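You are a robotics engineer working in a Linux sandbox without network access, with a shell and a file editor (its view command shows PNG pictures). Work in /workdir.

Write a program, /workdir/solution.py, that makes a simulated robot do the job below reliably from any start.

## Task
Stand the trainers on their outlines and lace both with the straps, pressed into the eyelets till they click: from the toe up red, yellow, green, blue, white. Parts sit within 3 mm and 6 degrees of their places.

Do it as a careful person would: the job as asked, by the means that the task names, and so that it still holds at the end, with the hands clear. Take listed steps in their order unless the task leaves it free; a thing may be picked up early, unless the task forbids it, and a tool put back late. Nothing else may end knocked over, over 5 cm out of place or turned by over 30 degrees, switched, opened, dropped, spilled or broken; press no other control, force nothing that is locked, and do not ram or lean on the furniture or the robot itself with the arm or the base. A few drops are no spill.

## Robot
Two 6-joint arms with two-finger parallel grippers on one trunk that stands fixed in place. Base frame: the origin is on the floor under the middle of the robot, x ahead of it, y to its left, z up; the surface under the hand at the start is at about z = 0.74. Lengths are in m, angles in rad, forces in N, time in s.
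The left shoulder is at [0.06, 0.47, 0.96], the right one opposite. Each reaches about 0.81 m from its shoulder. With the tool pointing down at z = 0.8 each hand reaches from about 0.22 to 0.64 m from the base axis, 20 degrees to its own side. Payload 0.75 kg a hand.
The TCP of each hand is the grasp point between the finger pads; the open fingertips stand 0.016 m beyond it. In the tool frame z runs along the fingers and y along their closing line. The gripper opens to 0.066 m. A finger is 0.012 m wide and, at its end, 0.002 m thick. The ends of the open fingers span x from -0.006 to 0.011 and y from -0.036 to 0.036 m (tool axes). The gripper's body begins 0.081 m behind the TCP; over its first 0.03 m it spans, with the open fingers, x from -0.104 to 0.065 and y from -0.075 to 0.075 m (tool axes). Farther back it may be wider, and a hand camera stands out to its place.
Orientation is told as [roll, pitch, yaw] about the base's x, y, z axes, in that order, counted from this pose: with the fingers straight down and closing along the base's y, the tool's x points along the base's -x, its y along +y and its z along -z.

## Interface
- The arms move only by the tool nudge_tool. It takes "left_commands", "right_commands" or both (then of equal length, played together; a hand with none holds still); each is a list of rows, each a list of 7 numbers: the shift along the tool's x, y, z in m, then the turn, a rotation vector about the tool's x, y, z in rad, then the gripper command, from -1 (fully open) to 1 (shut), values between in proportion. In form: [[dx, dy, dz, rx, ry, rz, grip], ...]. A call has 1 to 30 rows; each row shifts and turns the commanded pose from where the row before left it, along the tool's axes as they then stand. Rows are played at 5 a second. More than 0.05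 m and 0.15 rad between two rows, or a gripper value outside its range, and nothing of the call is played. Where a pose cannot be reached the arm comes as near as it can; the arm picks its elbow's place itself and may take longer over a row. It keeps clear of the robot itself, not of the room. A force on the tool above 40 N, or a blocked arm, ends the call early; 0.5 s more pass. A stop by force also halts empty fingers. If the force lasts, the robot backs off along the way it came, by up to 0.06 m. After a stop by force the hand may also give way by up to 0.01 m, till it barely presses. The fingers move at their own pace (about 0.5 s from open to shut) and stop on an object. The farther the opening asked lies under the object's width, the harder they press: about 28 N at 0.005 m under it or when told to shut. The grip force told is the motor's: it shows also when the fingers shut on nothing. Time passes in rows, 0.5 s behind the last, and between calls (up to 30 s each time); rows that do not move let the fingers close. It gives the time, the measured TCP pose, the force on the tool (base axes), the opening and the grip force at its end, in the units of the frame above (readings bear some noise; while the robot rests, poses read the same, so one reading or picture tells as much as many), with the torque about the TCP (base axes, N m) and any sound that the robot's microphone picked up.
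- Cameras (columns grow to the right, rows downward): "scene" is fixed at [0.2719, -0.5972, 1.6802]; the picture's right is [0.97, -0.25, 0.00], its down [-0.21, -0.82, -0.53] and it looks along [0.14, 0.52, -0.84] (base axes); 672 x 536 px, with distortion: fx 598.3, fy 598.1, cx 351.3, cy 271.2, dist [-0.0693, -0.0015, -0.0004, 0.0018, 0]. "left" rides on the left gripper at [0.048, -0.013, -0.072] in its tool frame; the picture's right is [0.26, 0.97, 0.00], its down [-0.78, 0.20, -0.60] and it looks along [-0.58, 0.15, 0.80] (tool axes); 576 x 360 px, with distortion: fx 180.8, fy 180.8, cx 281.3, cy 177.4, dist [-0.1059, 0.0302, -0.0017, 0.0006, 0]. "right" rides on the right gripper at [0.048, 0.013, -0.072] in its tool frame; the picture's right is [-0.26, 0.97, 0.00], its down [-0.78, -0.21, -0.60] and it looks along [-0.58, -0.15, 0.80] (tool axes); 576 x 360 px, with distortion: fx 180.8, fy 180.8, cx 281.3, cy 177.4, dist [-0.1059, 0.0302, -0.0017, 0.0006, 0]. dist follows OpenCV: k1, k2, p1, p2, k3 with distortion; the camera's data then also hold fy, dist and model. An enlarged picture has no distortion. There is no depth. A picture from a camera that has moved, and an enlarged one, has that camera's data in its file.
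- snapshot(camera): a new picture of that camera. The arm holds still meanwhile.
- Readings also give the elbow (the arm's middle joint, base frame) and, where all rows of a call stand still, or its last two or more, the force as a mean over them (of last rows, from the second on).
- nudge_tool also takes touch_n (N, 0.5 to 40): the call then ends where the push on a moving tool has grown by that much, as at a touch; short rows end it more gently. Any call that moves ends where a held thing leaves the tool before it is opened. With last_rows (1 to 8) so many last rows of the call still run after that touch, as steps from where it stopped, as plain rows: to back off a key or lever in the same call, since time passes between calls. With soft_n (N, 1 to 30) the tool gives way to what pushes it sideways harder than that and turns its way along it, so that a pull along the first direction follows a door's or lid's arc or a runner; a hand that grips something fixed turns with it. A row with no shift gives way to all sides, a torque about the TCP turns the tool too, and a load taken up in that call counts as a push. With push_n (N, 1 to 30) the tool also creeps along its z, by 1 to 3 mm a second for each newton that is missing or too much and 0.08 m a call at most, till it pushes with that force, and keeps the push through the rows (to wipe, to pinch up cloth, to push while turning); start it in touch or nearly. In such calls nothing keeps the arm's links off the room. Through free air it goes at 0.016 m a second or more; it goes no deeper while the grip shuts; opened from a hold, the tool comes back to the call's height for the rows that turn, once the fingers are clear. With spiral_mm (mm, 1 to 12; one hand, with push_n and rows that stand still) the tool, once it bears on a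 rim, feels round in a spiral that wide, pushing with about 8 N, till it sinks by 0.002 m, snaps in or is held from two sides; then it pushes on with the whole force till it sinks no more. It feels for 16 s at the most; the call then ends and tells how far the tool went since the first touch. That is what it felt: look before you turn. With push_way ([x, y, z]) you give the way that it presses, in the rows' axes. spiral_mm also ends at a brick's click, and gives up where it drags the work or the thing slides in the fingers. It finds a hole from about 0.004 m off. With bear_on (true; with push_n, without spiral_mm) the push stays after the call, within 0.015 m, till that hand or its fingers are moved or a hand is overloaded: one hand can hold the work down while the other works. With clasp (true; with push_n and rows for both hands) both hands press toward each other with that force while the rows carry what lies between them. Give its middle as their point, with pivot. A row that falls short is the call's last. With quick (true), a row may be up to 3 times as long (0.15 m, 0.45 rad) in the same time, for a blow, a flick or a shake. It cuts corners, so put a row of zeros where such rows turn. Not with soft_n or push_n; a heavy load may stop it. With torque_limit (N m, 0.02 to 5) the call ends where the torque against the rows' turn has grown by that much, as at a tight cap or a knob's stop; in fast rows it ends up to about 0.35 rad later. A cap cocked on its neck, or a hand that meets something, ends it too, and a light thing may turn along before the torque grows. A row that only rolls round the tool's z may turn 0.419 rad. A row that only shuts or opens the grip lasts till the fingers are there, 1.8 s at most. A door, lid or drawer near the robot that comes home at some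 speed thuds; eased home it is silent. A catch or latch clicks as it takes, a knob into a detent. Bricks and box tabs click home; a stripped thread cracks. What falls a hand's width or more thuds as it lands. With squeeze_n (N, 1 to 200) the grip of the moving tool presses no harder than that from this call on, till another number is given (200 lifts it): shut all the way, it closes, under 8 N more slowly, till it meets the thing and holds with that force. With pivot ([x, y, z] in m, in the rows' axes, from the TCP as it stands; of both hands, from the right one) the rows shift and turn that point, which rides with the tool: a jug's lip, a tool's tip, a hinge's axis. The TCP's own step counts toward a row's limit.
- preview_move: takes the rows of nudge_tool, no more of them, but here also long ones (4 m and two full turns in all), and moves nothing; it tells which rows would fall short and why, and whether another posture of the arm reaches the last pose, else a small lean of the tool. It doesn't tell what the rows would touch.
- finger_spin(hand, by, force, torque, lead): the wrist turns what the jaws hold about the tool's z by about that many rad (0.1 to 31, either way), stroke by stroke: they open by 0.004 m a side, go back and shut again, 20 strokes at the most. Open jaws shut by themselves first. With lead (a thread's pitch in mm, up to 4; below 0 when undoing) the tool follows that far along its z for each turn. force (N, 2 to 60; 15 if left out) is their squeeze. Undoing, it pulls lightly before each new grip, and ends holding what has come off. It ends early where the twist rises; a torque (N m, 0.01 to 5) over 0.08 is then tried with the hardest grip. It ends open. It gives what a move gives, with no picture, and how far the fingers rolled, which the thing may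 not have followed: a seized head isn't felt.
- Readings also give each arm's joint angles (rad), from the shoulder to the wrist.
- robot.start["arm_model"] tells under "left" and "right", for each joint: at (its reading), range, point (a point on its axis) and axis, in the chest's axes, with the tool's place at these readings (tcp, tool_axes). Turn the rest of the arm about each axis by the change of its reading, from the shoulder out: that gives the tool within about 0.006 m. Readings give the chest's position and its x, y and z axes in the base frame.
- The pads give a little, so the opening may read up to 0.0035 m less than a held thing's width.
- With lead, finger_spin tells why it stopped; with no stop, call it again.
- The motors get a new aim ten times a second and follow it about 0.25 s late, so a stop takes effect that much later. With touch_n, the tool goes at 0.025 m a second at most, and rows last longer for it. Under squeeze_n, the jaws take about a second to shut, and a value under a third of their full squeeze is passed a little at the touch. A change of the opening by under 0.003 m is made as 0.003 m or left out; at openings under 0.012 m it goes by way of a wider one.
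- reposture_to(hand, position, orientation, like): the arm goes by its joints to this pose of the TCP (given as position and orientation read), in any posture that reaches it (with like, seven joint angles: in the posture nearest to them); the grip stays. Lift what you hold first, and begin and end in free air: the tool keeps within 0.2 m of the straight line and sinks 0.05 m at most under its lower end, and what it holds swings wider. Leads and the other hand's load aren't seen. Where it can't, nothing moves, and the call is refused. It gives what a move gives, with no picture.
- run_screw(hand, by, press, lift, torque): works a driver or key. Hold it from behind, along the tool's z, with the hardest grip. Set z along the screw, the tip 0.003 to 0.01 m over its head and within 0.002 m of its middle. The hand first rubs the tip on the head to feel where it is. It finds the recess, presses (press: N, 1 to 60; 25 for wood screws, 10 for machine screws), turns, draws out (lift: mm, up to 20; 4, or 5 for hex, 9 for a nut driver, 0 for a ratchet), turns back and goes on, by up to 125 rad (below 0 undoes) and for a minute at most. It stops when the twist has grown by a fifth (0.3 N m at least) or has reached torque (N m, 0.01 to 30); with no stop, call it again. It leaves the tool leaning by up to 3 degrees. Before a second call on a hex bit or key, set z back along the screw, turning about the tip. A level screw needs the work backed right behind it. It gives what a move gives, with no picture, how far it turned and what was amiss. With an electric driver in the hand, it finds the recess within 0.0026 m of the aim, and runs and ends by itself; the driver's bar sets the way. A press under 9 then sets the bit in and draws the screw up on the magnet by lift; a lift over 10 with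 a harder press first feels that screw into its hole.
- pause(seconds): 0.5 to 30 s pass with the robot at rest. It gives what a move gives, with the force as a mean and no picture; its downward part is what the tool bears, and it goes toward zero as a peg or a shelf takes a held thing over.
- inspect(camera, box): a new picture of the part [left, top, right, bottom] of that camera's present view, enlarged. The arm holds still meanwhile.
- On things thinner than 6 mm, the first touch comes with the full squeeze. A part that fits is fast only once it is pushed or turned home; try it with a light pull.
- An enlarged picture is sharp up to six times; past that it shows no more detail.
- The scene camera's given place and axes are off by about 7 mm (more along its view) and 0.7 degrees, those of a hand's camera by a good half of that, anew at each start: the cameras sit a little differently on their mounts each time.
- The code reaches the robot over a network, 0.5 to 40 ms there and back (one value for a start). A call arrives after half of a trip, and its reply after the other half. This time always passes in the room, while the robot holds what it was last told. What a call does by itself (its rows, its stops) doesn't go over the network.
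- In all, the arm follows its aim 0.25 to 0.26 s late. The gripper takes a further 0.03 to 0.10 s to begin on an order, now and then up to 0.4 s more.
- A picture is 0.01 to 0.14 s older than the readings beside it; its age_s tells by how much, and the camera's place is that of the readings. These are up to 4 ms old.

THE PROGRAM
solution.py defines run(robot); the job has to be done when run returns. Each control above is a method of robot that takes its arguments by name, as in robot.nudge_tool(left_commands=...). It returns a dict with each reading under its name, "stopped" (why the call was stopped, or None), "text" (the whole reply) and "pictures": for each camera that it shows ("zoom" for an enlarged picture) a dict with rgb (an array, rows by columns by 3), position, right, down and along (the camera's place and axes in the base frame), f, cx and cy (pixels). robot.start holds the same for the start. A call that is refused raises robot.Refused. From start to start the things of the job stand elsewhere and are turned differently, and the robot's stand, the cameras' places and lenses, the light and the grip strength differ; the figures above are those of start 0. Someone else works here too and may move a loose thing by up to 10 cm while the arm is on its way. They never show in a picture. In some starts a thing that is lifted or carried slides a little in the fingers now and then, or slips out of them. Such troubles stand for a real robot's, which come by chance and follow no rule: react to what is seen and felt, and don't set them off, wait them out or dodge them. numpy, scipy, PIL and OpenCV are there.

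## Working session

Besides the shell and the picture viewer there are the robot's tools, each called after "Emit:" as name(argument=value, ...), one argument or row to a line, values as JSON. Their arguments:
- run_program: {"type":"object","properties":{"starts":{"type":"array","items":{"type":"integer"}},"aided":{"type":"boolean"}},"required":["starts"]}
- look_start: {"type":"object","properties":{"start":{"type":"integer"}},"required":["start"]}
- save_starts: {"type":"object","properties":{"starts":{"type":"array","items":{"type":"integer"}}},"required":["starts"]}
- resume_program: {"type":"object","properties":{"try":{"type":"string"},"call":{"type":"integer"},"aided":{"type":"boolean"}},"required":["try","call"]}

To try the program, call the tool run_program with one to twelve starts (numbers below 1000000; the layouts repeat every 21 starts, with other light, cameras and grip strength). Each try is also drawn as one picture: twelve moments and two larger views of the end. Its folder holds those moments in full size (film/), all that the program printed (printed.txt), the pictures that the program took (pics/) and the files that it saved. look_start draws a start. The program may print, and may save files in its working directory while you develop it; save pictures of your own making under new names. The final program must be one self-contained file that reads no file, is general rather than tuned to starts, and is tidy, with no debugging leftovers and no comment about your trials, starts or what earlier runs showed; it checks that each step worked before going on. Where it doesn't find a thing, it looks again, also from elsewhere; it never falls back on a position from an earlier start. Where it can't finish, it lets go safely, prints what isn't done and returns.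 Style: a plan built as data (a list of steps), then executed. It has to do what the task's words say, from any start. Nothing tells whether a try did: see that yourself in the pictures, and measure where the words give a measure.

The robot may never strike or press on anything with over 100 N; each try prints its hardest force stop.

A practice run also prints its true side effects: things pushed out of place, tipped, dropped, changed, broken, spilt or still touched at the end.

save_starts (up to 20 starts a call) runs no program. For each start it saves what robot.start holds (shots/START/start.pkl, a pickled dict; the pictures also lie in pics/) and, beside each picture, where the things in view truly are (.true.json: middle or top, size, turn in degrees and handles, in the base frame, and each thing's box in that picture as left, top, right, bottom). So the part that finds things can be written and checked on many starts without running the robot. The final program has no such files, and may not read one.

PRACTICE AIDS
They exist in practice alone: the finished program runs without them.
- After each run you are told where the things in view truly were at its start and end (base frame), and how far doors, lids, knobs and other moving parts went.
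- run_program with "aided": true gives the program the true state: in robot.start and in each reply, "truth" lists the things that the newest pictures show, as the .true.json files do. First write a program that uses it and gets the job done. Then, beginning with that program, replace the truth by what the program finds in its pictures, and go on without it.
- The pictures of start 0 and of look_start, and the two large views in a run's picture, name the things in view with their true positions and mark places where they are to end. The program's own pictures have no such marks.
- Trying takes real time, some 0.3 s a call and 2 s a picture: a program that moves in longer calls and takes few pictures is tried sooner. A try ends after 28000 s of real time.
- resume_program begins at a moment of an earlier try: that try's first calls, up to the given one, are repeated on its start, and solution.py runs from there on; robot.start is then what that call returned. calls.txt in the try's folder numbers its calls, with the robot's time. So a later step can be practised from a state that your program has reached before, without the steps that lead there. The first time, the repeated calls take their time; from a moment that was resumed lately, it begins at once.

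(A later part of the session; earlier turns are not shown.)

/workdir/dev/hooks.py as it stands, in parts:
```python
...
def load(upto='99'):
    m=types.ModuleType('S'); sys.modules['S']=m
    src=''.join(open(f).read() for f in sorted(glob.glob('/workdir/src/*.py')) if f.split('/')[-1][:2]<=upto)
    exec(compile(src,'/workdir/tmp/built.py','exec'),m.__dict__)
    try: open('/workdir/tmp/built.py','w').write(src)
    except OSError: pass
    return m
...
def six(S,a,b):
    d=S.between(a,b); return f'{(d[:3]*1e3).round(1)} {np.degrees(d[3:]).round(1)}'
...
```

```bash
cd /workdir; cat src/20_shapes.py; cat dev/e6.py dev/hooks.py; cat tmp/choose3.py; cat dev/ed.py; cat tmp/lg.sh
```

```text
# ------------------------------------------------------------------ shapes
# Strap axes: x along it, z up (the pins point down), origin midway between
# the undersides of its two heads.  Trainer axes: x from toe to heel, origin
# under its middle.  Tip axes: the tool's, origin midway between the fingertips.

COLOURS = ("red", "yellow", "green", "blue", "white")
PIN_SPAN = dict(zip(COLOURS, np.array([48.55, 53.1, 54.8, 56.5, 59.5]) * MM))
PIN_LENGTH = 8.5 * MM
BLOCK_HALF = np.array([7.94, 4.47, 5.39]) * MM
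BLOCK = np.array([0, 0, 9.56]) * MM
EYELETS = np.array([
    [[-33.30, -24.46, 80.59], [-33.29, 24.09, 80.59]],
    [[-17.40, -27.20, 89.41], [-17.40, 25.91, 89.41]],
    [[-1.55, -28.22, 98.26], [-1.55, 26.57, 98.26]],
    [[14.32, -29.06, 107.10], [14.32, 27.43, 107.10]],
    [[30.38, -30.57, 114.70], [30.38, 28.95, 114.70]]]) * MM
EYELET_SLOPES = np.array([30, 30, 30, 30, 20]) * DEG
SEAT_HEIGHT = 2.9 * MM
SEAT_SLIP = np.array([0, -1.0, -0.2]) * MM
BOARD = TABLE + 0.0125
RACK = TABLE + 0.014
OUTLINES_APART = 0.136
TIP = shift([0.0025, 0, 0.016])
FULL_OPENING = 0.066


def circle(count):
    t = np.linspace(0, 2 * np.pi, count, endpoint=False)
    return np.c_[np.cos(t), np.sin(t), np.zeros(count)]


class Solid:
    """A union of convex lumps, seen by its silhouette."""

    def __init__(self, lumps, shown=None):
        self.lumps = lumps
        self.points = np.vstack(lumps)
        self.shown = shown

    def hulls(self, picture, where):
        for lump in self.lumps:
            uv = picture.project(carry(where, lump))
            order = cv2.convexHull(uv.astype(np.float32), returnPoints=False)[:, 0]
            yield lump[order], uv[order]

    def outline(self, picture, where, spacing=4.0):
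        """Points on the silhouette and its outward normals in the picture."""
        points, normals, owners, sides = [], [], [], []
        for k, (corners, uv) in enumerate(self.hulls(picture, where)):
            edge = np.roll(uv, -1, 0) - uv
            length = np.linalg.norm(edge, axis=1) + 1e-9
            out = np.c_[edge[:, 1], -edge[:, 0]] / length[:, None]
            out *= np.sign((out * (uv - uv.mean(0))).sum())
            sides.append((out, (out * uv).sum(1)))
            run = np.r_[0, np.cumsum(length)]
            at = np.arange(spacing / 2, run[-1], spacing)
            i = np.searchsorted(run, at) - 1
            part = ((at - run[i]) / length[i])[:, None]
            points.append(corners[i] * (1 - part) + np.roll(corners, -1, 0)[i] * part)
            normals.append(out[i])
            owners.append(np.full(len(i), k))
        points, normals, owners = map(np.concatenate, (points, normals, owners))
        probes = picture.project(carry(where, points)) + 1.5 * normals
        keep = self.shown(points) if self.shown else np.ones(len(points), bool)
        for k, (out, offset) in enumerate(sides):
            keep &= (owners == k) | ((probes @ out.T - offset).max(1) > 0)
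        return points[keep], normals[keep]

    def mask(self, picture, where):
        out = np.zeros(picture.rgb.shape[:2], np.uint8)
        for _, uv in self.hulls(picture, where):
            corners = np.round(np.clip(uv, -8000, 8000) * 8).astype(np.int32)
            cv2.fillConvexPoly(out, corners, 1, shift=3)
        return out


def strap_solid(colour):
    half, ring = PIN_SPAN[colour] / 2, circle(16)
    t = np.linspace(0, np.pi / 2, 4)
    ball = np.array([[np.cos(a) * np.cos(b), np.cos(a) * np.sin(b), np.sin(a)]
                     for a in t for b in t])
    corner = BLOCK_HALF + (ball - 1) * 2.4 * MM
    lumps = [BLOCK + np.vstack([corner * [i, j, k]
                                for i in (-1, 1) for j in (-1, 1) for k in (-1, 1)])]
    for end in (-1, 1):
        for profile in ([(3.9, 0), (3.9, 3.04), (3.06, 3.88)],
                        [(1.44, 0), (1.44, -6.9), (0.6, -8.5)]):
            lumps.append(np.vstack([(ring * r + Z * z) * MM + X * end * half
                                    for r, z in profile]))
        cuts = [X * end * x + MM * (ring[:, [2, 0, 1]] * [0, 3.23, 1.7]
                                    + Z * (7.11 - 5.05 * (x / half) ** 1.94))
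                for x in np.linspace(7 * MM, half - 2 * MM, 4)]
        lumps += [np.vstack(cuts[i:i + 2]) for i in range(3)]
    return Solid(lumps)


STRAPS = {colour: strap_solid(colour) for colour in COLOURS}
SEATED = {colour: Solid(solid.lumps, lambda points: points[:, 2] > -MM) for colour, solid in STRAPS.items()}


def turned(strap, vector):
    """A strap's pose after a turn about its block."""
    return strap @ pose(rot(vector), BLOCK) @ shift(-BLOCK)


def finger_solid(opening, length=0.022):
    lumps = [np.array([[x, side * (opening / 2 + y), -back]
                       for back in (0, length)
                       for x, skew in ((4.95 * MM + 0.199 * back, 0.028),
                                       (-4.95 * MM - 0.339 * back, -0.028))
                       for y in (0.089 * back - 0.09 * MM, 1.48 * MM + (0.408 + skew) * back)])
             for side in (-1, 1)]
    return Solid(lumps, lambda points: points[:, 2] > 0.002 - length)


def lattice(low, high, spacing):
    """Points that fill a box."""
    axes = [np.linspace(a, b, int((b - a) / spacing) + 2) for a, b in zip(low, high)]
    return np.stack(np.meshgrid(*axes), -1).reshape(-1, len(axes))


HAND = MM * np.vstack([lattice(low, high, 16) for low, high in (
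    ([-22, -75, -120], [22, 75, -97]),
    ([-107, -24, -150], [-30, 24, -97]),
    ([30, -28, -110], [63, 28, -88]),
    ([-35, -40, -220], [35, 40, -120]))])


class Eyelets:
    """The metal rings of one trainer, seen by their inner and outer edges."""

    RADIUS, WIRE = 3.45 * MM, 0.7 * MM

    def __init__(self, mirrored):
        self.pairs = EYELETS * [1, -1 if mirrored else 1, 1]
        self.points = self.pairs.reshape(-1, 3)

    def rings(self):
        """For each ring: its middle, its axis and its spokes."""
        for pair, slope in zip(self.pairs, EYELET_SLOPES):
            for middle in pair:
                lean = rot(-Y * slope) @ rot(-X * np.sign(middle[1]) * 7.5 * DEG)
                yield middle, lean[:, 2], self.RADIUS * circle(14) @ lean.T

    def outline(self, picture, where):
        eye = carry(inverse(where), picture.pose[:3, 3])
        points, outward = [], []
        for middle, axis, spokes in self.rings():
            across = unit(np.cross(np.cross(axis, spokes), middle + spokes - eye))
            for sign in (1, -1):
                points.append(middle + spokes + sign * self.WIRE * across)
                outward.append(sign * across)
        points, outward = np.vstack(points), np.vstack(outward)
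        uv = picture.project(carry(where, points))
        return points, unit(picture.project(carry(where, points + outward * 1e-4)) - uv)


class Outline:
    """A sole's outline painted on the board, in the axes of the trainer that belongs there."""

    SIDES = [-0.4, 19.8, 37.1, 41.3, 39.5, 36.1, 41.5, 51.1, 53.7, 51.2, 42.8, 29.3, 12.1,
             -6.7, -25.2, -39.9, -49.0, -51.1, -46.3, -41.2, -41.6, -42.7, -38.1, -20.8, -0.4]

    def __init__(self, mirrored):
        side = CubicSpline(np.linspace(0, 2 * np.pi, len(self.SIDES)), self.SIDES, bc_type="periodic")
        t = np.linspace(0, 2 * np.pi, 160, endpoint=False)
        mirror = [1, -1 if mirrored else 1, 1]
        self.points = np.c_[1.0 + 148.0 * np.cos(t), side(t), 0 * t] * mirror * MM
        self.outward = unit(np.c_[side(t, 1), 148.0 * np.sin(t), 0 * t]) * mirror

    def outline(self, picture, where):
        along = np.cross(Z, self.outward)
        uv, beside, out = (picture.project(carry(where, self.points + 1e-4 * way))
                           for way in (0, along, self.outward))
        normals = unit(beside - uv)[:, ::-1] * [1, -1]
        return self.points, normals * np.sign((normals * (out - uv)).sum(1))[:, None]

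import sys,os,copy,ctypes; sys.path.insert(0,'/workdir/dev'); ctypes.CDLL('libc.so.6').mallopt(-3,1<<20)
from hooks import *; from tracer import *
S=load(); instrument_straps(S,*instrument(S))
S.Picture.__getstate__=lambda p:dict(p.__dict__,layers={})
def attach(c,robot):
    c.robot=robot
    for a in c.arms.values(): a.robot=robot
def checkpoint(c,k,task=()):
    robot=c.robot; r=robot.pause(seconds=0.5)
    attach(c,None); pickle.dump((c,k),open(f'ck{k:02d}_call{robot.k}_t{r["t"]:.2f}.pkl','wb')); attach(c,robot)
    print('== checkpoint',k,'call',robot.k,'t',r['t'],*task,flush=True); return r['t']
class Stop(BaseException): pass
def attempt(f,*a):
    import traceback
    try: f(*a)
    except S.Failed as e: print('ATTEMPT FAILED',e); return str(e)
    except Exception as e: print('ATTEMPT Error',traceback.format_exc()[-900:]); return repr(e)
S.attempt=attempt
note=S.Arm.note
def capped(a,r):
    note(a,r)
    if r['t']>LIMIT[0]: raise Stop
S.Arm.note=capped; LIMIT=[1e9]
def resume(robot):
    if robot.start['t']==0: return S.Cell(Rec(robot)),0
    fs=sorted(glob.glob('/workdir/runs/*/ck*_t*.pkl'),key=lambda f:(round(abs(float(f.split('_t')[-1][:-4])-robot.start['t']),2),f))
    print('resuming from',fs[0],robot.start['t']); c,k=pickle.load(open(fs[0],'rb')); attach(c,Rec(robot)); c.robot.k=int(fs[0].split('call')[1].split('_')[0])
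    return c,k
@guarded
def run(robot,upto=99,step_limit=600):
    c,k=resume(robot); t=robot.start['t']
    try:
        for i,task in enumerate(S.PLAN[:upto]):
            if i<k: continue
            LIMIT[0]=t+step_limit; problem=S.carry_out(c,*task)
            if problem:
                print('STEP FAILED',task,problem)
                if task[0]!='inspect': break
            t=checkpoint(c,i+1,task)
    except Stop: print('STEP FAILED: too long',task)
    LIMIT[0]=1e9; c.survey(); import resource; u=resource.getrusage(0); print('RSS MB',u.ru_maxrss//1024,'cpu',u.ru_utime)
"""development hooks: save pictures with overlays, log moves"""
import sys,glob,types,pickle,time,cv2,numpy as np
np.set_printoptions(precision=4,suppress=True,linewidth=200)
def load(upto='99'):
    m=types.ModuleType('S'); sys.modules['S']=m
    src=''.join(open(f).read() for f in sorted(glob.glob('/workdir/src/*.py')) if f.split('/')[-1][:2]<=upto)
    exec(compile(src,'/workdir/tmp/built.py','exec'),m.__dict__)
    try: open('/workdir/tmp/built.py','w').write(src)
    except OSError: pass
    return m
N=[0]
def overlay(S,pic,items,name,save=True):
    im=pic.rgb[...,::-1].copy()
    for shape,where in items:
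        P,n=shape.outline(pic,where)
        uv=pic.project(S.carry(where,P))
        for u in uv[pic.shows(uv)]: cv2.circle(im,tuple((u*8).astype(int)),5,(255,0,255),-1,cv2.LINE_AA,3)
    N[0]+=1
    if save: cv2.imwrite(f'o{N[0]:03d}_{name}.jpg',im,[1,90])
    return im
def six(S,a,b):
    d=S.between(a,b); return f'{(d[:3]*1e3).round(1)} {np.degrees(d[3:]).round(1)}'
def truthT(S,t,flip=1):
    R=S.rot(S.Z*np.radians(t['yaw']))@(S.rot(S.X*flip*np.pi/2) if t['tilt']>45 else np.eye(3))
    return S.pose(R,np.array(t['centre'])-R@[0,0,.0032])
class Rec:
    """records every call; optionally replays the first n calls of an earlier record"""
    def __init__(s,robot,replay=None,n=0):
        s.robot=robot; s.out=open('rec.pkl','wb'); s.k=0; s.n=n; s.Refused=getattr(robot,'Refused',Exception)
        s.old=read_rec(replay) if replay else None
        s.start=unpack(s.old[0][2]) if replay else robot.start
        s.put('start',{},s.start)
    def put(s,name,kw,r):
        if 'pictures' in r: r=dict(r,pictures={c:dict(p,rgb=cv2.imencode('.png',p['rgb'],[cv2.IMWRITE_PNG_COMPRESSION,1])[1]) for c,p in r['pictures'].items()})
        pickle.dump((name,kw,r),s.out); s.out.flush()
    def __getattr__(s,name):
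        def call(**kw):
            s.k+=1
            if s.k<=s.n:
                assert s.old[s.k][0]==name,(s.k,name,s.old[s.k][0]); pickle.dump(s.old[s.k],s.out); return unpack(s.old[s.k][2])
            r=getattr(s.robot,name)(**kw); s.put(name,kw,r); return r
        return call
def unpack(r):
    return dict(r,pictures={c:dict(p,rgb=cv2.imdecode(p['rgb'],1)) for c,p in r['pictures'].items()}) if 'pictures' in r else r
def read_rec(path):
    out=[]; f=open(path if path.endswith('.pkl') else f'/workdir/runs/{path}/rec.pkl','rb')
    while True:
        try: out.append(pickle.load(f))
        except (EOFError,pickle.UnpicklingError): return out
def plot(series,size=(260,200),title=''):
    """series: list of (x,y,bgr)"""
    im=np.full((size[1],size[0],3),255,np.uint8); xs=np.concatenate([s[0] for s in series]); ys=np.concatenate([s[1] for s in series])
    fx=lambda x:(10+(np.array(x)-xs.min())/(np.ptp(xs)+1e-9)*(size[0]-20)).astype(int); fy=lambda y:(size[1]-15-(np.array(y)-ys.min())/(np.ptp(ys)+1e-9)*(size[1]-35)).astype(int)
    cv2.line(im,(int(fx(0)),0),(int(fx(0)),999),(200,)*3); cv2.line(im,(0,int(fy(0))),(999,int(fy(0))),(200,)*3)
    for x,y,c in series:
        for u,v in zip(fx(x),fy(y)): cv2.circle(im,(int(u),int(v)),2,c,-1)
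    cv2.putText(im,f'{title} y {ys.min():.1f}..{ys.max():.1f}',(2,11),0,.38,(0,0,0)); cv2.putText(im,f'x {xs.min():.1f}..{xs.max():.1f}',(2,size[1]-3),0,.38,(0,0,0)); cv2.rectangle(im,(0,0),(size[0]-1,size[1]-1),(0,0,0))
    return im
sys.path.insert(0,'/workdir/tmp')
from mont import mont

def guarded(f):
    def g(*a,**k):
        import traceback
        try: f(*a,**k)
        except Exception: print(traceback.format_exc())
        print('\n'*2500)
    return g
class Hybrid:
    """replays a record from call k up to call n, then goes on with the live robot"""
    def __init__(s,run,k,n,robot):
        s.R=read_rec(run); s.k,s.n,s.robot=k,n,robot; s.start=unpack(s.R[0][2]); s.Refused=robot.Refused
    def __getattr__(s,name):
        def call(**kw):
            s.k+=1
            if s.k<=s.n:
                assert s.R[s.k][0]==name,(s.k,name); return unpack(s.R[s.k][2])
            return getattr(s.robot,name)(**kw)
        return call
"""show the options at the n-th choose_grasp of a replayed step: run ck n"""
import sys; args=sys.argv[1:]
exec(open('/workdir/tmp/replay.py').read().split('for run in')[0])
import io,contextlib
out=[];cnt=[0];old=S.Strap.cheapest_free
def cf(s,options):
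    cnt[0]+=1
    if cnt[0]<int(args[2]): return old(s,options)
    o=sorted(options,key=lambda x:x[0]); seen={}
    for c,tip,st,g in o:
        n=gname(S,g); kind=n.split()[0]; seen[kind]=seen.get(kind,0)+1
        if seen[kind]<=(4 if 'fork' in kind else 2):
            P=S.carry(s.trainer.to_scene@tip,S.REACHING); room=P[:,2]-S.TABLE-s.cell.ground.height(P)
            out.append(f'{c:.2f} {n} y{st[:3,1].round(1)} trouble {s.trouble(tip):.2f} strain {s.arm.strain(tip):.2f} {s.arm.strain(tip@S.shift(-S.Z*.045)):.2f} q{s.arm.joints_for(tip).round(2)} n {(room<.008).sum()}'+(f' rolls {len(s.rolls(st,g.tip))}' if g in S.FORKS else ''))
    out.append(str(s.arm.limits.round(2))); out.append(str(np.degrees(s.arm.offsets).round(1))); raise Done
S.Strap.cheapest_free=cf
run=args[0]; R=read_rec(run); f=glob.glob(f'/workdir/runs/{run}/ck{int(args[1]):02d}*pkl')[0]
c,k=pickle.load(open(f,'rb')); attach(c,Rep(R,int(f.split('call')[1].split('_')[0])))
with contextlib.redirect_stdout(io.StringIO()):
    try: S.carry_out(c,*S.PLAN[k])
    except Done: pass
print('\n'.join(out))
def sub(p,*pairs):
    p='/workdir/'+p; s=open(p).read()
    for a,b in pairs:
        assert s.count(a)==1,(p,a,s.count(a)); s=s.replace(a,b)
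    open(p,'w').write(s)
def cut(p,a,b,new):
    p='/workdir/'+p; s=open(p).read(); i=s.index(a); j=s.index(b,i) if b else len(s); open(p,'w').write(s[:i]+new+s[j:])
#!/bin/bash
# lg.sh run from [to] [width]: condensed log
grep -v '^$' /workdir/runs/$1/printed.txt | sed -n "/checkpoint $2 /,/checkpoint ${3:-99} /p" | sed 's/  */ /g; s/\[ /[/g; s/ \]/]/g; s/the force on the tool passed its limit at \([0-9]*\) N (the readings\?/\1N/; s/stopped in row \([0-9]*\) ([a-z]* hand):/stop r\1/; s/; the commanded pose is now the//' | cut -c1-${4:-150}
```

```bash
cd /workdir; cat dev/e23.py; cat dev/tracer.py; cat tmp/replay.py; cat tmp/odd.sh
```

```text
from e6 import *
class Go(BaseException): pass
class Until(Hybrid):
    def __getattr__(s,name):
        if s.k>=s.n and not s.live: raise Go
        return Hybrid.__getattr__(s,name)
def state(robot,RUN,ck,N):
    import io,contextlib
    f=glob.glob(f'/workdir/runs/{RUN}/ck{ck:02d}*')[0]; c,k=pickle.load(open(f,'rb'))
    h=Until(RUN,int(f.split('call')[1].split('_')[0]),N,robot); h.live=False; attach(c,h)
    with contextlib.redirect_stdout(io.StringIO()):
        try: getattr(c,S.PLAN[k][0])(*S.PLAN[k][1:])
        except Go: pass
    h.live=True; print('=========== LIVE',h.k); return c,c.straps[S.PLAN[k][1:]]
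def force(s,way,f):
    a=s.arm; aim,start=a.aim,a.tip
    a.play([aim+a.leads_for(np.array(way)*f,a.joints)]*3); print('force',way,f,((a.tip-start)[:3,3]*1e3).round(1),a.force); s.measure(); return aim
def say(a,what):
    r=a.reply; print(what,r['t'],r.get('heard',''),'w',a.opening,r[a.name+'_finger_force'],r[a.name+'_position'],a.force)
def press(s,way,forces):
    a=s.arm; aim,leads=a.aim,a.leads_for(np.array(way),a.joints)
    for f in forces:
        if s.clicks: break
        a.play([aim+f*leads]*2); say(a,f'press {f}'); s.measure()
    a.rest(); s.measure()
@guarded
def run(robot):
    c,s=state(robot,'062_start89',7,151); a=s.arm; a.set_opening(0); s.measure()
    press(s,[0,0,-1],[22,26])
    a.work_fingers(0.024); say(a,'open'); a.note(robot.pause(seconds=1)); say(a,'pause'); s.is_seated()
"""wrap the program's functions to log and draw what they do"""
from hooks import *
def instrument(S,save=True):
    T=[0.0]
    def wrap(owner,name,after):
        f=getattr(owner,name)
        def g(*a,**k):
            try: r=f(*a,**k)
            except S.Failed as e: print(f'{T[0]:.0f}s',name,'FAILED',e); raise
            try: m=after(r,*a,**k)
            except Exception as e: m='(tracer: %r)'%e
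            if m: print(f'{T[0]:.0f}s',name,m,flush=True)
            return r
        setattr(owner,name,g)
    def note(r,a,reply):
        T[0]=reply['t']
        if reply.get('stopped') or reply.get('heard'): return f"{a.name} {reply.get('heard','')} {(reply['stopped'] or '')[:90]} F {a.force}"
    wrap(S.Arm,'note',note)
    LOG=[]
    def fol(r,a,path,*x,**k):
        LOG.append((a.name,np.array(path),a.aim.copy(),a.joints.copy(),a.lag.copy(),x,k,a.opening)); 
        if save and len(LOG)%10==0: pickle.dump(LOG,open('moves.pkl','wb'))
    wrap(S.Arm,'follow',fol)
    def ov(p,items,name):
        if save: overlay(S,p,items,f'{T[0]:03.0f}s_{name}')
    wrap(S,'find_fingers',lambda r,a:f'{a.name} {r} {(a.mount[:3,3]*1e3).round(1)}')
    def sv(r,robot):
        if save: N[0]+=1; cv2.imwrite(f'o{N[0]:03d}_scene.jpg',r.rgb[...,::-1]); pickle.dump(dict(rgb=r.rgb,f=r.f,cx=r.centre[0],cy=r.centre[1],pose=r.pose,hidden=r.hidden),open(f'scene{N[0]:03d}.pkl','wb'))
    wrap(S,'survey',sv)
    wrap(S,'spot_board',lambda r,p:'None' if r is None else f'{r[:2,3]} {np.degrees(S.yaw_of(r)):.1f}')
    wrap(S,'fit_eyelets',lambda r,p,e,*a,**k:ov(p,[(e,r.pose)],f'eye{r.support*100:.0f}_{r.count}'))
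    def lo(r,a,O,Tt):
        if not Tt: ov(O[-1].picture,[(S.Outline(a.side>0),O[-1].pose)],'outline')
        else: return f'{np.degrees(a.offsets).round(1)} {r[:3,3]} {np.degrees(S.yaw_of(r)):.1f} n={len(O)}'
    wrap(S,'learn_offsets',lo)
    wrap(S.Trainer,'find',lambda r,t:six(S,t.place,t.pose))
    wrap(S.Trainer,'take',lambda r,t:f'{r} w{t.arm.opening} {t.arm.reply[t.arm.name+"_finger_force"]}N '+six(S,t.pose@t.grasp,t.arm.tip))
    wrap(S.Trainer,'carry_to',lambda r,t,w,*a,**k:f'{r} z{(w[2,3]-t.place[2,3])*1e3:.0f} '+six(S,w,t.pose)+' grip '+six(S,t.pose@t.grasp,t.arm.tip))
    return wrap,ov

def gname(S,g):
    z=g.held[:3,2]; y=g.held[:3,1]
    kind='poke' if g in S.POKES else 'fork' if g in S.FORKS else 'pin' if g.width<.003 else 'band' if g.width<.004 else 'ends' if abs(y[0])>.9 else 'hgt' if abs(y[2])>.9 else 'wid'
    return f"{'L' if g.laces else 'S'}-{kind} slant{np.degrees(np.arctan2(-z[1],-z[2])):.0f} lean{np.degrees(np.arcsin(z[0])):.0f} flip{np.sign(y.sum()):.0f} askew{np.degrees(S.angle(g.held,g.tip)):.0f}"
def where(S,p): return f'{p[:3,3].round(3)} yaw{np.degrees(S.yaw_of(p)):.0f} up{p[:3,2].round(2)}'
def instrument_straps(S,wrap,ov):
    last={'g':S.GRASPS['red'][0]}
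    init=S.Fit.__init__
    def finit(f,picture,shape,stuff,*a,**k):
        init(f,picture,shape,stuff,*a,**k)
        if stuff in S.COLOURS:
            if last.get('fit') is None or last['fit'].picture is not picture or f.support>=last['fit'].support: last['fit']=f
    S.Fit.__init__=finit
    def show(s,name):
        f=last.pop('fit',None)
        if f is None: return 'nofit'
        h=f.picture.hidden; f.picture.hidden=0*h
        ov(f.picture,[(s.solid,f.pose)],f'{s.colour}_{name}{f.support*100:.0f}'); f.picture.hidden=h
        return f'sup {f.support:.2f}/{f.count}'
    wrap(S.Strap,'scene_hints',lambda r,s,a:(last.pop('fit',0),f'{s.name} {[list(p[:2].round(3)) for p in r[:4]]}'.replace('np.float64',''))[1])
    wrap(S,'has_ends',lambda r,*a:None if r else 'False')
    wrap(S.Strap,'confirm',lambda r,s,p,g:f'{r} {show(s,"seek")} '+where(S,s.pose if r else g[0]))
    wrap(S.Strap,'seek_near',lambda r,s,p,*a:None if r else f'False {p.round(3)}')
    pinch=S.Strap.close_in
    def pin(s,g,o):
        last['g']=g; k=s.kerbs.intrusion(S.carry(s.pose@g.tip,S.FINGER_ENDS[g.width]))*1e3 if s.kerbs and g.width else -99
        print(f'   grasp {gname(S,g)} trouble {s.trouble(s.pose@g.tip):.2f} kerb {k:.1f} jams {s.jams}'); return pinch(s,g,o)
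    S.Strap.close_in=pin
    wrap(S.Arm,'shove',lambda r,a,w:f'{w.round(2)} F{a.force}')
    wrap(S.Strap,'track',lambda r,s:f'{r} {show(s,"track")} '+six(S,s.pose@last["g"].tip,s.arm.tip))
    def hold(r,s,*a,**k):
        last['h']=f'{r is not None} w{s.arm.opening*1e3:.1f} {show(s,"hold")} '+six(S,S.inverse(last["g"].held),S.inverse(s.held))
        if 'also' not in k: return last['h']
    wrap(S.Strap,'check_hold',hold)
    wrap(S.Arm,'is_free',lambda r,a,t,*x:None if r else f'False {where(S,t)}')
    wrap(S.Arm,'ease',lambda r,a,w,s:f'{w[2]*1e3:.0f} -> {r*1e3:.1f}' if abs(w[2])>1.5*(abs(w[0])+abs(w[1])) else None)
    for n in ('pinch','lift','lever','withstands_pull'): wrap(S.Strap,n,lambda r,s,*g:f'{r} w{s.arm.opening*1e3:.1f}')
    wrap(S.Strap,'put_aside',lambda r,s:f'{r} {where(S,s.pose)}')
    wrap(S.Strap,'measure',lambda r,s:'None' if r is None else f'{(r[:3]*1e3).round(1)} {np.degrees(r[3:]).round(1)} {"shoe" if s.eyelets_seen else "BLIND"} '+six(S,s.trainer.place,s.trainer.pose)+' hold '+last['h'])
    for n in ('thread','press'): wrap(S.Strap,n,lambda r,s,*a:f'{r} '+six(S,s.seat,s.arm.tip@S.inverse(s.held))+f' F{s.arm.force}')
    def seated(r,s):
        f=last.get('fit'); return f'{s.colour} {r} '+six(S,s.seat,f.pose)+' '+show(s,'seated')
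    wrap(S.Strap,'is_seated',seated)
    wrap(S.Trainer,'way_home',lambda r,t:f'{(r[:2]*1e3).round(1)}')
    wrap(S.Cell,'mend',lambda r,c,side:f'MEND {side} done {c.trainers[side].laced}')
    wrap(S.Cell,'missing',lambda r,c,side:f'{side} {r} clicks {[t.arm.clicks for t in c.trainers.values()]}')
"""replay recorded calls from a checkpoint with the present code: replay.py run ck nsteps"""
import sys,os; sys.path.insert(0,'/workdir/dev')
os.makedirs('/workdir/tmp/rp',exist_ok=True); os.chdir('/workdir/tmp/rp')
from e6 import *
class Done(BaseException): pass
class Rep:
    Refused=ValueError
    def __init__(s,R,k): s.R,s.k=R,k; s.start=unpack(R[0][2])
    def __getattr__(s,name):
        if name.startswith('__'): raise AttributeError
        def call(**kw):
            s.k+=1
            if s.k>=len(s.R) or s.R[s.k][0]!=name: raise Done
            return unpack(s.R[s.k][2])
        return call
for run in sys.argv[1].split(','):
    R=read_rec(run); f=glob.glob(f'/workdir/runs/{run}/ck{int(sys.argv[2]):02d}*pkl')[0]
    c,k=pickle.load(open(f,'rb')); attach(c,Rep(R,int(f.split('call')[1].split('_')[0]))); print('##',run)
    try:
        for task in S.PLAN[k:k+int(sys.argv[3])]: print(task,S.carry_out(c,*task)); c.robot.pause()
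    except Done: print('diverged')
#!/bin/bash
# odd.sh runs: one line per step that had hiccups
for r in "$@"; do grep -av '^$' /workdir/runs/$r/printed.txt | python3 -c "
import sys,re
ev=[];t0=0;out=[]
for l in sys.stdin:
    l=re.sub(' +',' ',l.strip())
    if l.startswith('== checkpoint'):
        w=l.split(); t=float(w[6])
        if ev: out.append(f'  {w[2]} {\" \".join(w[7:])} {t-t0:.0f}s: '+' '.join(ev))
        ev=[];t0=t; continue
    for pat,tag in (('pinch False','PINCH'),('lift False','LIFT'),('track False','trk'),('withstands_pull False','PULL'),('thread False','THREAD'),('seek_near False','seek'),('lever','lever'),('poke','poke'),('left the tool','LEFT'),('thud','THUD'),(' pop','POP'),('FAILED','FAILED'),('Error','ERROR'),('stopped in','stop'),('BLIND','blind'),('take False','TAKE'),('set_down False','SETDOWN'),('is_seated [a-z]+ False','NOTSEATED'),('check_hold False','GONE'),('out of reach','REACH'),('MEND','MEND')):
        if re.search(pat,l): ev.append(tag)
print('$r',f'{t0:.0f}s',' '.join(ev)); print('\n'.join(o[:170] for o in out))
"; done
```

```bash
cd /workdir; cat src/30_vision.py; tmp/lg.sh 062_start59 17 99 170 | tail -40
```

```text
# ------------------------------------------------------------------ vision

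def blur(image, sigma):
    return cv2.GaussianBlur(image, (0, 0), sigma)


def is_wood(r, g, b):
    """1 where the logarithms of the channels have the hue of wood, else 0."""
    return np.float32((abs(r - b - 0.8) < 0.4) & (abs(g - (r + b) / 2 - 0.06) < 0.1))


def camera_pose(data):
    u, _, v = np.linalg.svd(np.c_[data["right"], data["down"], data["along"]])
    return pose(u @ v, data["position"])


class Picture:
    """An enlarged picture, which has no distortion, and where it was taken from."""

    def __init__(self, data, where, joints=None):
        self.rgb = data["rgb"]
        self.f = data["f"]
        self.centre = np.array([data["cx"], data["cy"]])
        self.size = np.array(self.rgb.shape[1::-1])
        self.pose = where
        self.joints = joints
        self.hidden = np.zeros(self.rgb.shape[:2], np.uint8)
        self.layers = {}
        self.evens_out_light = True

    def local(self, points):
        return (np.asarray(points) - self.pose[:3, 3]) @ self.pose[:3, :3]

    def project(self, points):
        p = self.local(points)
        return p[..., :2] / np.maximum(p[..., 2:], 1e-3) * self.f + self.centre

    def on_level(self, uv, height):
        """Where the rays through these pixels meet the level at this height."""
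        xy = (np.asarray(uv, float) - self.centre) / self.f
        rays = np.c_[xy, np.ones(len(xy))] @ self.pose[:3, :3].T
        return self.pose[:3, 3] + rays * ((height - self.pose[2, 3]) / rays[:, 2])[:, None]

    def pixels_per_metre(self, point):
        return self.f / self.local(point)[2]

    def shows(self, uv):
        inside = (uv > 2).all(-1) & (uv < self.size - 3).all(-1)
        i = np.clip(uv, 0, self.size - 1).astype(int)
        return inside & (self.hidden[i[..., 1], i[..., 0]] == 0)

    def sees(self, mask, points):
        """Whether each of a grid of points falls on a mask."""
        uv = self.project(points).astype(np.float32)
        return cv2.remap(mask, uv[..., 0], uv[..., 1], cv2.INTER_NEAREST) > 0

    def hide(self, solid, where, margin=3):
        grown = cv2.dilate(solid.mask(self, where), np.ones((2 * margin + 1,) * 2, np.uint8))
        self.hidden = self.hidden | grown

    def layer(self, name):
        """A grey picture that is high where the pixels look like the named stuff."""
        if name not in self.layers:
            r, g, b = cv2.split(blur(self.rgb.astype(np.float32), 0.7))
            light = (r + g + b + 60) / 2
            total = light if self.evens_out_light else 200
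            self.layers[name] = {
                "red": lambda: (r - 1.5 * g + 0.5 * b) / total,
                "yellow": lambda: ((r + g) / 2 - b) / total,
                "green": lambda: (g - (r + b) / 2) / total,
                "blue": lambda: (b - r) / total,
                "white": lambda: (np.minimum(np.minimum(r, g), b) - 1.5 * np.maximum(r - b - light / 8, 0)) / 255,
                "metal": lambda: np.minimum(np.minimum(r, g), b) / 255,
                "finger": lambda: -np.minimum(np.maximum(np.maximum(r, g), b), 130) / 255,
                "paint": lambda: (b - r) / total,
                "wood": lambda: is_wood(*(np.log(blur(c, 1.3) + 10) for c in (r, g, b))),
            }[name]()
        return self.layers[name]


def sample(layer, uv):
    uv = uv.astype(np.float32)
    return cv2.remap(layer, uv[..., 0], uv[..., 1], cv2.INTER_LINEAR,
                     borderMode=cv2.BORDER_REPLICATE)


def nearest_edges(layer, uv, normals, reach, shaded):
    """How far along each normal the layer falls off most steeply, and how steeply.

    A shaded thing may also be darker than what lies behind it.
    """
    s = np.arange(-np.ceil(reach) - 1, np.ceil(reach) + 2)
    values = sample(layer, uv[:, None] + s[None, :, None] * normals[:, None])
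    fall, s = values[:, :-2] - values[:, 2:], s[1:-1]
    if shaded:
        fall = np.maximum(fall, -0.8 * fall)
    k = np.clip((fall * np.exp(-(s / reach) ** 2)).argmax(1), 1, len(s) - 2)
    before, peak, after = (fall[np.arange(len(k)), k + d] for d in (-1, 0, 1))
    fine = (after - before) / (2 * np.maximum(2 * peak - before - after, 1e-6))
    return s[k] + np.clip(fine, -1, 1), peak


class Fit:
    """A shape's pose, refined from a guess by the edges in one picture.

    spread: how far the guess may be off, as shifts and turns in the shape's axes.
    reach: how far from the guess an edge is looked for at first.
    """

    def __init__(self, picture, shape, stuff, guess, spread, reach, contrast=0.02):
        self.picture, self.pose = picture, guess
        self.support, self.count, self.information = 0.0, 0, np.zeros((6, 6))
        stiffness = 1 / np.asarray(spread, float) ** 2
        layer = picture.layer(stuff)
        first = reach * picture.pixels_per_metre(carry(guess, shape.points.mean(0)))
        reaches = [r for r in first * 0.62 ** np.arange(8) if r > 3.5] + [3.5, 3, 3]
        for r in reaches:
            points, normals = shape.outline(picture, self.pose)
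            uv = picture.project(carry(self.pose, points))
            seen = picture.shows(uv)
            if seen.sum() < 12:
                return
            points, normals, uv = points[seen], normals[seen], uv[seen]
            along, steep = nearest_edges(blur(layer, r / 10) if r > 8 else layer, uv, normals, r,
                                         stuff == "white")
            targets = uv + normals * along[:, None]
            clear = np.clip(steep / max(np.percentile(steep, 60), 1e-4), 0, 1) ** 2
            scale = max(r / 4, 0.7)
            for _ in range(3):
                world = carry(self.pose, points)
                miss = ((picture.project(world) - targets) * normals).sum(1)
                p = picture.local(world)
                pull = np.c_[normals, -(normals * p[:, :2]).sum(1) / p[:, 2]] * picture.f / p[:, 2:]
                pull = pull @ picture.pose[:3, :3].T @ self.pose[:3, :3]
                slope = np.c_[pull, np.cross(points, pull)]
                weight = clear / (scale ** 2 + miss ** 2) / 4
                self.information = slope.T @ (slope * weight[:, None])
                self.pose = self.pose @ step(-np.linalg.solve(
                    self.information + np.diag(stiffness),
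                    slope.T @ (weight * miss) + stiffness * between(guess, self.pose)))
        tangents = normals[:, ::-1] * [1, -1]
        askew = abs(sample(layer, (targets + tangents)[None]) - sample(layer, (targets - tangents)[None]))[0]
        agree = (abs(miss) < 1.3) & (steep > contrast) & (askew < 0.7 * steep)
        self.support, self.count = agree.mean(), int(agree.sum())


def spread(shifts, turns):
    """Six uncertainties from millimetres and degrees, each one number or three."""
    return np.r_[np.broadcast_to(shifts, 3) * MM, np.broadcast_to(turns, 3) * DEG]


def slide(picture, solid, stuff, where, reach, part=None):
    """The shift in pixels, up to reach, that best lays a silhouette on the picture."""
    scale = picture.pixels_per_metre(carry(where, solid.points.mean(0)))
    fine, wide = max(0.4 * MM * scale, 1), 1.8 * MM * scale
    mask = solid.mask(picture, where).astype(np.float32)
    pattern = blur(mask, fine) - blur(mask, wide)
    if part is not None:
        pattern *= part
    layer = picture.layer(stuff)
    pad = int(reach * scale)
    seen = (picture.hidden == 0).astype(np.float32)
    detail = seen * (blur(layer, fine) - blur(layer * seen, wide) / (blur(seen, wide) + 1e-3))
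    detail = cv2.copyMakeBorder(detail, *[pad] * 4, cv2.BORDER_CONSTANT, value=0)
    _, score, _, at = cv2.minMaxLoc(cv2.matchTemplate(detail, pattern, cv2.TM_CCORR))
    return np.array(at, float) - pad, score / max((pattern ** 2).sum(), 1e-6)


def bright_rings(picture, diameter):
    """Middles of the bright rings of about this many pixels that lie on black."""
    layer = picture.layer("metal")
    size = int(diameter) | 1
    ridges = cv2.morphologyEx(layer, cv2.MORPH_TOPHAT, np.ones((size, size), np.uint8))
    bright = ((ridges > 0.13) & (layer - ridges < 0.27)).astype(np.uint8)
    _, labels, stats, _ = cv2.connectedComponentsWithStats(bright)
    found = []
    for x, y, w, h, _ in stats[1:]:
        if 0.55 * diameter < max(w, h) < 1.9 * diameter and min(w, h) > 0.25 * diameter:
            middle = np.array([x + (w - 1) / 2, y + (h - 1) / 2])
            if layer[int(middle[1] + 0.5), int(middle[0] + 0.5)] < 0.75 * layer[y:y + h, x:x + w].max():
                found.append(middle)
    return np.array(found).reshape(-1, 2)


def spot_eyelets(picture, eyelets, near, radius):
    """Roughly, the pose of a trainer whose eyelets lie within radius of a point."""
    model, floor = eyelets.points, near[2] - eyelets.points[:, 2].mean()
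    uv = bright_rings(picture, 8.3 * MM * picture.pixels_per_metre(near))
    uv = uv[np.linalg.norm(picture.on_level(uv, near[2]) - near, axis=1) < radius]
    if len(uv) < 6:
        return None
    places = np.array([picture.on_level(uv, floor + point[2])[:, :2] for point in model])
    best, best_score = None, 5.0
    for a, b in ((0, 6), (1, 7), (2, 8), (3, 9), (0, 1), (4, 5), (8, 9)):
        span = (model[b] - model[a])[:2]
        seen = places[b][None] - places[a][:, None]
        fitting = abs(np.linalg.norm(seen, axis=2) / np.linalg.norm(span) - 1) < 0.15
        for i, j in zip(*np.nonzero(fitting)):
            yaw = np.arctan2(*seen[i, j][::-1]) - np.arctan2(*span[::-1])
            middle = places[a, i] + places[b, j] - (rot(Z * yaw) @ (model[a] + model[b]))[:2]
            guess = flat(*middle / 2, floor, yaw)
            misses = np.linalg.norm(places - carry(guess, model)[:, None, :2], axis=2)
            score = np.exp(-(misses.min(1) / (6 * MM)) ** 2).sum()
            if score > best_score:
                best, best_score = guess, score
    return best


def fit_eyelets(picture, eyelets, guess, doubt, reach=6 * MM):
    """Fit a trainer by its rings, each sought within reach of where the guess has it."""
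    layer, middles, targets = picture.layer("metal"), [], []
    for middle, _, spokes in eyelets.rings():
        scale = picture.pixels_per_metre(carry(guess, middle))
        shifts = scale * lattice([-reach] * 2, [reach] * 2, 0.4 * MM)[:, None]
        inner, wire, outer = (picture.project(carry(guess, middle + k * spokes)) + shifts
                              for k in (0.45, 1, 1.55))
        ridge = sample(layer, wire) - np.maximum(sample(layer, inner), sample(layer, outer))
        score = (np.clip(ridge, -0.05, 0.15) * picture.shows(wire)).mean(1)
        if score.max() > 0.05:
            middles.append(middle)
            targets.append(picture.project(carry(guess, middle))
                           + shifts[score > 0.93 * score.max(), 0].mean(0))
    centre = shift(eyelets.points.mean(0))

    def residuals(six):
        seen = picture.project(carry(guess @ centre @ step(six) @ inverse(centre), middles))
        return np.r_[(seen - targets).ravel() / (0.3 * MM * scale), six / doubt]

    if middles:
        six = least_squares(residuals, np.zeros(6), x_scale=0.01, loss="soft_l1").x
        six = least_squares(residuals, six, x_scale=0.01, loss="cauchy").x
        guess = guess @ centre @ step(six) @ inverse(centre)
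    return Fit(picture, eyelets, "metal", guess, doubt, 0.8 * MM)


def find_eyelets(picture, eyelets, near, radius):
    """The pose of a trainer near a point; the rows look alike, so their neighbours are tried too."""
    guess = spot_eyelets(picture, eyelets, near, radius)
    if guess is None:
        return None
    row = (eyelets.pairs[2] - eyelets.pairs[1]).mean(0)
    fits = [fit_eyelets(picture, eyelets, guess @ shift(k * row), spread(15, 8), 8 * MM)
            for k in (0, -1, 1)]
    return max(fits, key=lambda fit: fit.count).pose


class Map:
    """A level of the room seen from above, redrawn from a picture."""

    def __init__(self, picture, low, high, height, spacing):
        self.picture, self.low, self.spacing = picture, np.array(low[:2]), spacing
        x, y = np.meshgrid(*(np.arange(a, b, spacing) for a, b in zip(low[:2], high[:2])))
        self.points = np.stack([x, y, np.full_like(x, height)], -1)
        self.uv = picture.project(self.points)

    def layer(self, name):
        fine = self.spacing * self.picture.pixels_per_metre(self.points.mean((0, 1)))
        return sample(blur(self.picture.layer(name), 0.3 * fine), self.uv)


def spot_board(picture):
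    """Roughly, the pose of the point midway between the two outlines."""
    seen = Map(picture, *WORKSPACE, BOARD, 3 * MM)
    paint, best = np.clip(seen.layer("paint"), -0.35, 0), (0.4, None)
    for yaw in np.arange(-20, 21, 2.5) * DEG:
        pattern = np.zeros((89, 109), np.uint8)
        for side in (-1, 1):
            points = (Outline(side > 0).points + Y * side * OUTLINES_APART / 2) @ rot(Z * yaw).T
            cv2.fillPoly(pattern, [np.round(points[:, :2] / seen.spacing + [54, 44]).astype(int)], 1)
        match = cv2.matchTemplate(paint, pattern.astype(np.float32), cv2.TM_CCOEFF_NORMED)
        _, score, _, (column, row) = cv2.minMaxLoc(match)
        if score > best[0]:
            best = score, flat(*seen.points[row + 44, column + 54], yaw)
    return best[1]

== checkpoint 17 call 795 t 898.8 lace right white
908s is_seated red True [0. -1. -0.2] [1.5 0.5 -1.] sup 0.76/149
908s is_seated yellow True [-0. -1. -0.2] [1.4 0.6 -0.4] sup 0.87/178
908s is_seated green True [-0. -1. -0.2] [0.8 0.5 -0.4] sup 0.96/196
908s is_seated blue True [0. -1. -0.2] [0.6 0.5 0.3] sup 0.98/205
908s is_seated white True [-0. -1. -0.2] [0. 0.6 0.2] sup 0.94/205
908s missing left [] clicks [5, 5]
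ATTEMPT FAILED the left trainer has left its outline
911s is_seated red True [0. -1. -0.2] [1.5 0.5 -1.2] sup 0.77/153
911s is_seated yellow True [0. -1. -0.2] [1.3 0.6 -0.6] sup 0.96/193
911s is_seated green True [0. -1. -0.2] [0.8 0.6 -0.6] sup 0.98/201
911s is_seated blue True [0. -1. -0.2] [0.7 0.5 0.1] sup 0.98/206
911s is_seated white True [-0. -1. -0.2] [-0.1 0.6 0.] sup 0.95/202
911s missing left [] clicks [5, 5]
ATTEMPT FAILED the left trainer has left its outline
913s is_seated red True [0. -1. -0.2] [1.5 0.4 -1.1] sup 0.77/155
913s is_seated yellow True [0. -1. -0.2] [1.4 0.5 -0.5] sup 0.91/185
913s is_seated green True [-0. -1. -0.2] [0.8 0.6 -0.6] sup 0.96/197
913s is_seated blue True [0. -1. -0.2] [0.5 0.5 0.2] sup 0.96/202
913s is_seated white True [-0. -1. -0.2] [0. 0.6 0.] sup 0.94/205
913s missing left [] clicks [5, 5]
ATTEMPT FAILED the left trainer has left its outline
STEP FAILED ('inspect', 'left') the left trainer has left its outline
== checkpoint 18 call 818 t 915.8 inspect left
925s is_seated red True [0. -1. -0.2] [0.6 0.4 1.4] sup 0.97/186
925s is_seated yellow True [0. -1. -0.2] [0.1 0.5 1.] sup 0.98/198
925s is_seated green True [0. -1. -0.2] [-0. 0.5 0.2] sup 0.97/199
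925s is_seated blue True [-0. -1. -0.2] [0.2 0.5 0.8] sup 0.97/200
925s is_seated white True [-0. -1. -0.2] [0.1 0.6 0.3] sup 0.86/185
925s missing right [] clicks [5, 5]
== checkpoint 19 call 827 t 927.7 inspect right
RSS MB 368 cpu 171.734168
```

```bash
cd /workdir; cat > tmp/home.py <<'E'
import sys,os; sys.path.insert(0,'/workdir/dev')
os.makedirs('/workdir/tmp/rp',exist_ok=True); os.chdir('/workdir/tmp/rp')
from e6 import *
for f in sorted(glob.glob('/workdir/runs/06[02]*/ck19*pkl')):
    c,k=pickle.load(open(f,'rb'))
    print(f.split('/')[3],[six(S,t.place,t.pose) for t in c.trainers.values()])
E
python3 tmp/home.py; tmp/lg.sh 062_start59 3 7 150 | grep -a find
```

```text
060_start23 ['[ 1.1  0.3 -2.1] [-0.1 -0.4 -0.1]', '[ 0.6  0.2 -2.2] [-0.4 -0.4 -0.2]']
060_start27 ['[-0.3  1.4 -2.3] [ 0.8 -0.4  0.1]', '[ 0.2  0.8 -1.5] [ 0.3 -0.3  0.6]']
060_start28 ['[-0.5  0.5 -2.8] [ 0.3 -0.5 -0.5]', '[ 0.6 -1.1 -2.4] [-0.3 -0.8 -0.2]']
060_start30 ['[-0.1  1.  -1.8] [-0.1 -0.1 -0.7]', '[ 0.6  1.  -2.5] [-0.1 -0.7  0.5]']
060_start31 ['[-2.4  0.  -1.5] [ 0.3  0.9 -0.2]', '[ 0.5  1.8 -2.2] [ 0.6 -0.1  1.4]']
060_start32 ['[ 0.6  0.8 -2.5] [ 0.8 -0.8  0.5]', '[ 0.9  1.5 -0.7] [ 0.3 -0.6  1.2]']
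060_start36 ['[ 0.5  0.2 -2.3] [ 0.6 -0.5 -0.3]', '[-0.2  0.8  1.2] [ 0.2 -0.1  0.8]']
060_start37 ['[ 0.3  0.3 -2.6] [ 0.4 -0.7 -0.5]', '[ 0.5  0.9 -2.3] [-0.1 -0.6  0.7]']
062_start43 ['[-0.2  0.5 -3.1] [ 0.1 -0.5 -1.3]', '[ 0.9 -1.  -2.1] [-1.2 -0.6 -0.7]']
062_start50 ['[-1.2 -2.9 -3.1] [-0.5  0.4 -0.1]', '[-1.7  0.6 -2.7] [ 0.4 -0.1  1.1]']
062_start55 ['[ 1.  -1.3 -4. ] [-0.2 -1.4 -1.1]', '[-1.5  0.8 -2.4] [ 0.4 -0.1  1.6]']
062_start59 ['[ 2.8 -0.4 -4.3] [ 0.9 -1.5  0.7]', '[ 1.3  0.9 -3.1] [ 0.5 -0.7  0.8]']
062_start77 ['[-0.8 -0.5 -2. ] [-0.3 -0.1 -1.3]', '[ 0.1 -0.2 -3.6] [-0.1 -0.5  0.9]']
062_start89 ['[ 0.4  1.7 -2.1] [ 0.9 -0.  -0.3]', '[-0.8 -0.1 -2. ] [ 0.1 -0.1  0.9]']
062_start96 ['[-2.7 -1.8 -1.8] [-0.2  0.1 -0.3]', '[-1.3  0.8 -4.1] [ 0.2 -0.7  0.6]']
32s find [21.3 -143.4 -14.] [-0.1 -0. -0.9]
56s find [-1.1 0.8 -2.5] [0.1 0.1 -0.]
78s find [-6.3 142.1 -14.4] [-0.5 0.6 0.3]
82s find [-5.3 141.7 -13.9] [-0.5 0.2 0.3]
107s find [0. -1.6 -2.6] [-0.4 -0. -0.9]
```

```bash
cd /workdir; tmp/odd.sh 062_start46 062_start43 062_start89; ls runs/062_start46/ck* | tail -2; grep -an ' pop' runs/062_start46/printed.txt | cut -c1-120
```

```text
062_start46 521s LEFT stop LIFT POP PULL THREAD NOTSEATED NOTSEATED seek seek seek seek seek PINCH NOTSEATED PINCH NOTSEATED PINCH NOTSEATED trk PINCH NOTSEATED PINCH NOTSEATED seek seek seek seek seek PINCH NOTSEATED seek seek seek seek seek PINCH NOTSEATED seek seek seek seek PINCH NOTSEATED trk PINCH NOTSEATED trk PINCH NOTSEATED PINCH NOTSEATED trk PINCH NOTSEATED trk PINCH NOTSEATED trk PINCH FAILED FAILED NOTSEATED PINCH NOTSEATED PINCH NOTSEATED trk PINCH NOTSEATED PINCH NOTSEATED FAILED
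  8 lace left red 89s: stop LIFT stop
  11 lace right yellow 124s: trk PINCH
  12 lace left green 64s: LEFT THUD stop THREAD
062_start43 1245s 
  8 lace left red 212s: POP NOTSEATED NOTSEATED LEFT stop LIFT NOTSEATED PINCH NOTSEATED PINCH NOTSEATED PINCH NOTSEATED MEND
  10 lace left yellow 60s: PULL
  13 lace right green 129s: seek seek seek seek seek seek LEFT stop PINCH
  14 lace left blue 148s: POP NOTSEATED NOTSEATED trk PINCH NOTSEATED PULL MEND
  16 lace left white 257s: seek seek seek seek seek seek trk PINCH seek seek seek trk PINCH seek seek seek seek seek seek seek seek seek seek PINCH PULL blind blind blind
062_start89 939s 
  8 lace left red 119s: POP NOTSEATED NOTSEATED MEND
  11 lace right yellow 76s: stop
  14 lace left blue 227s: stop LIFT stop LIFT stop stop stop stop lever stop LIFT stop stop stop lever stop LIFT stop poke poke
  16 lace left white 52s: blind
runs/062_start46/ck12_call417_t479.70.pkl
runs/062_start46/ck13_call454_t520.90.pkl
289:644s note right pop  F [-10.7 -13.2   6.3]
```

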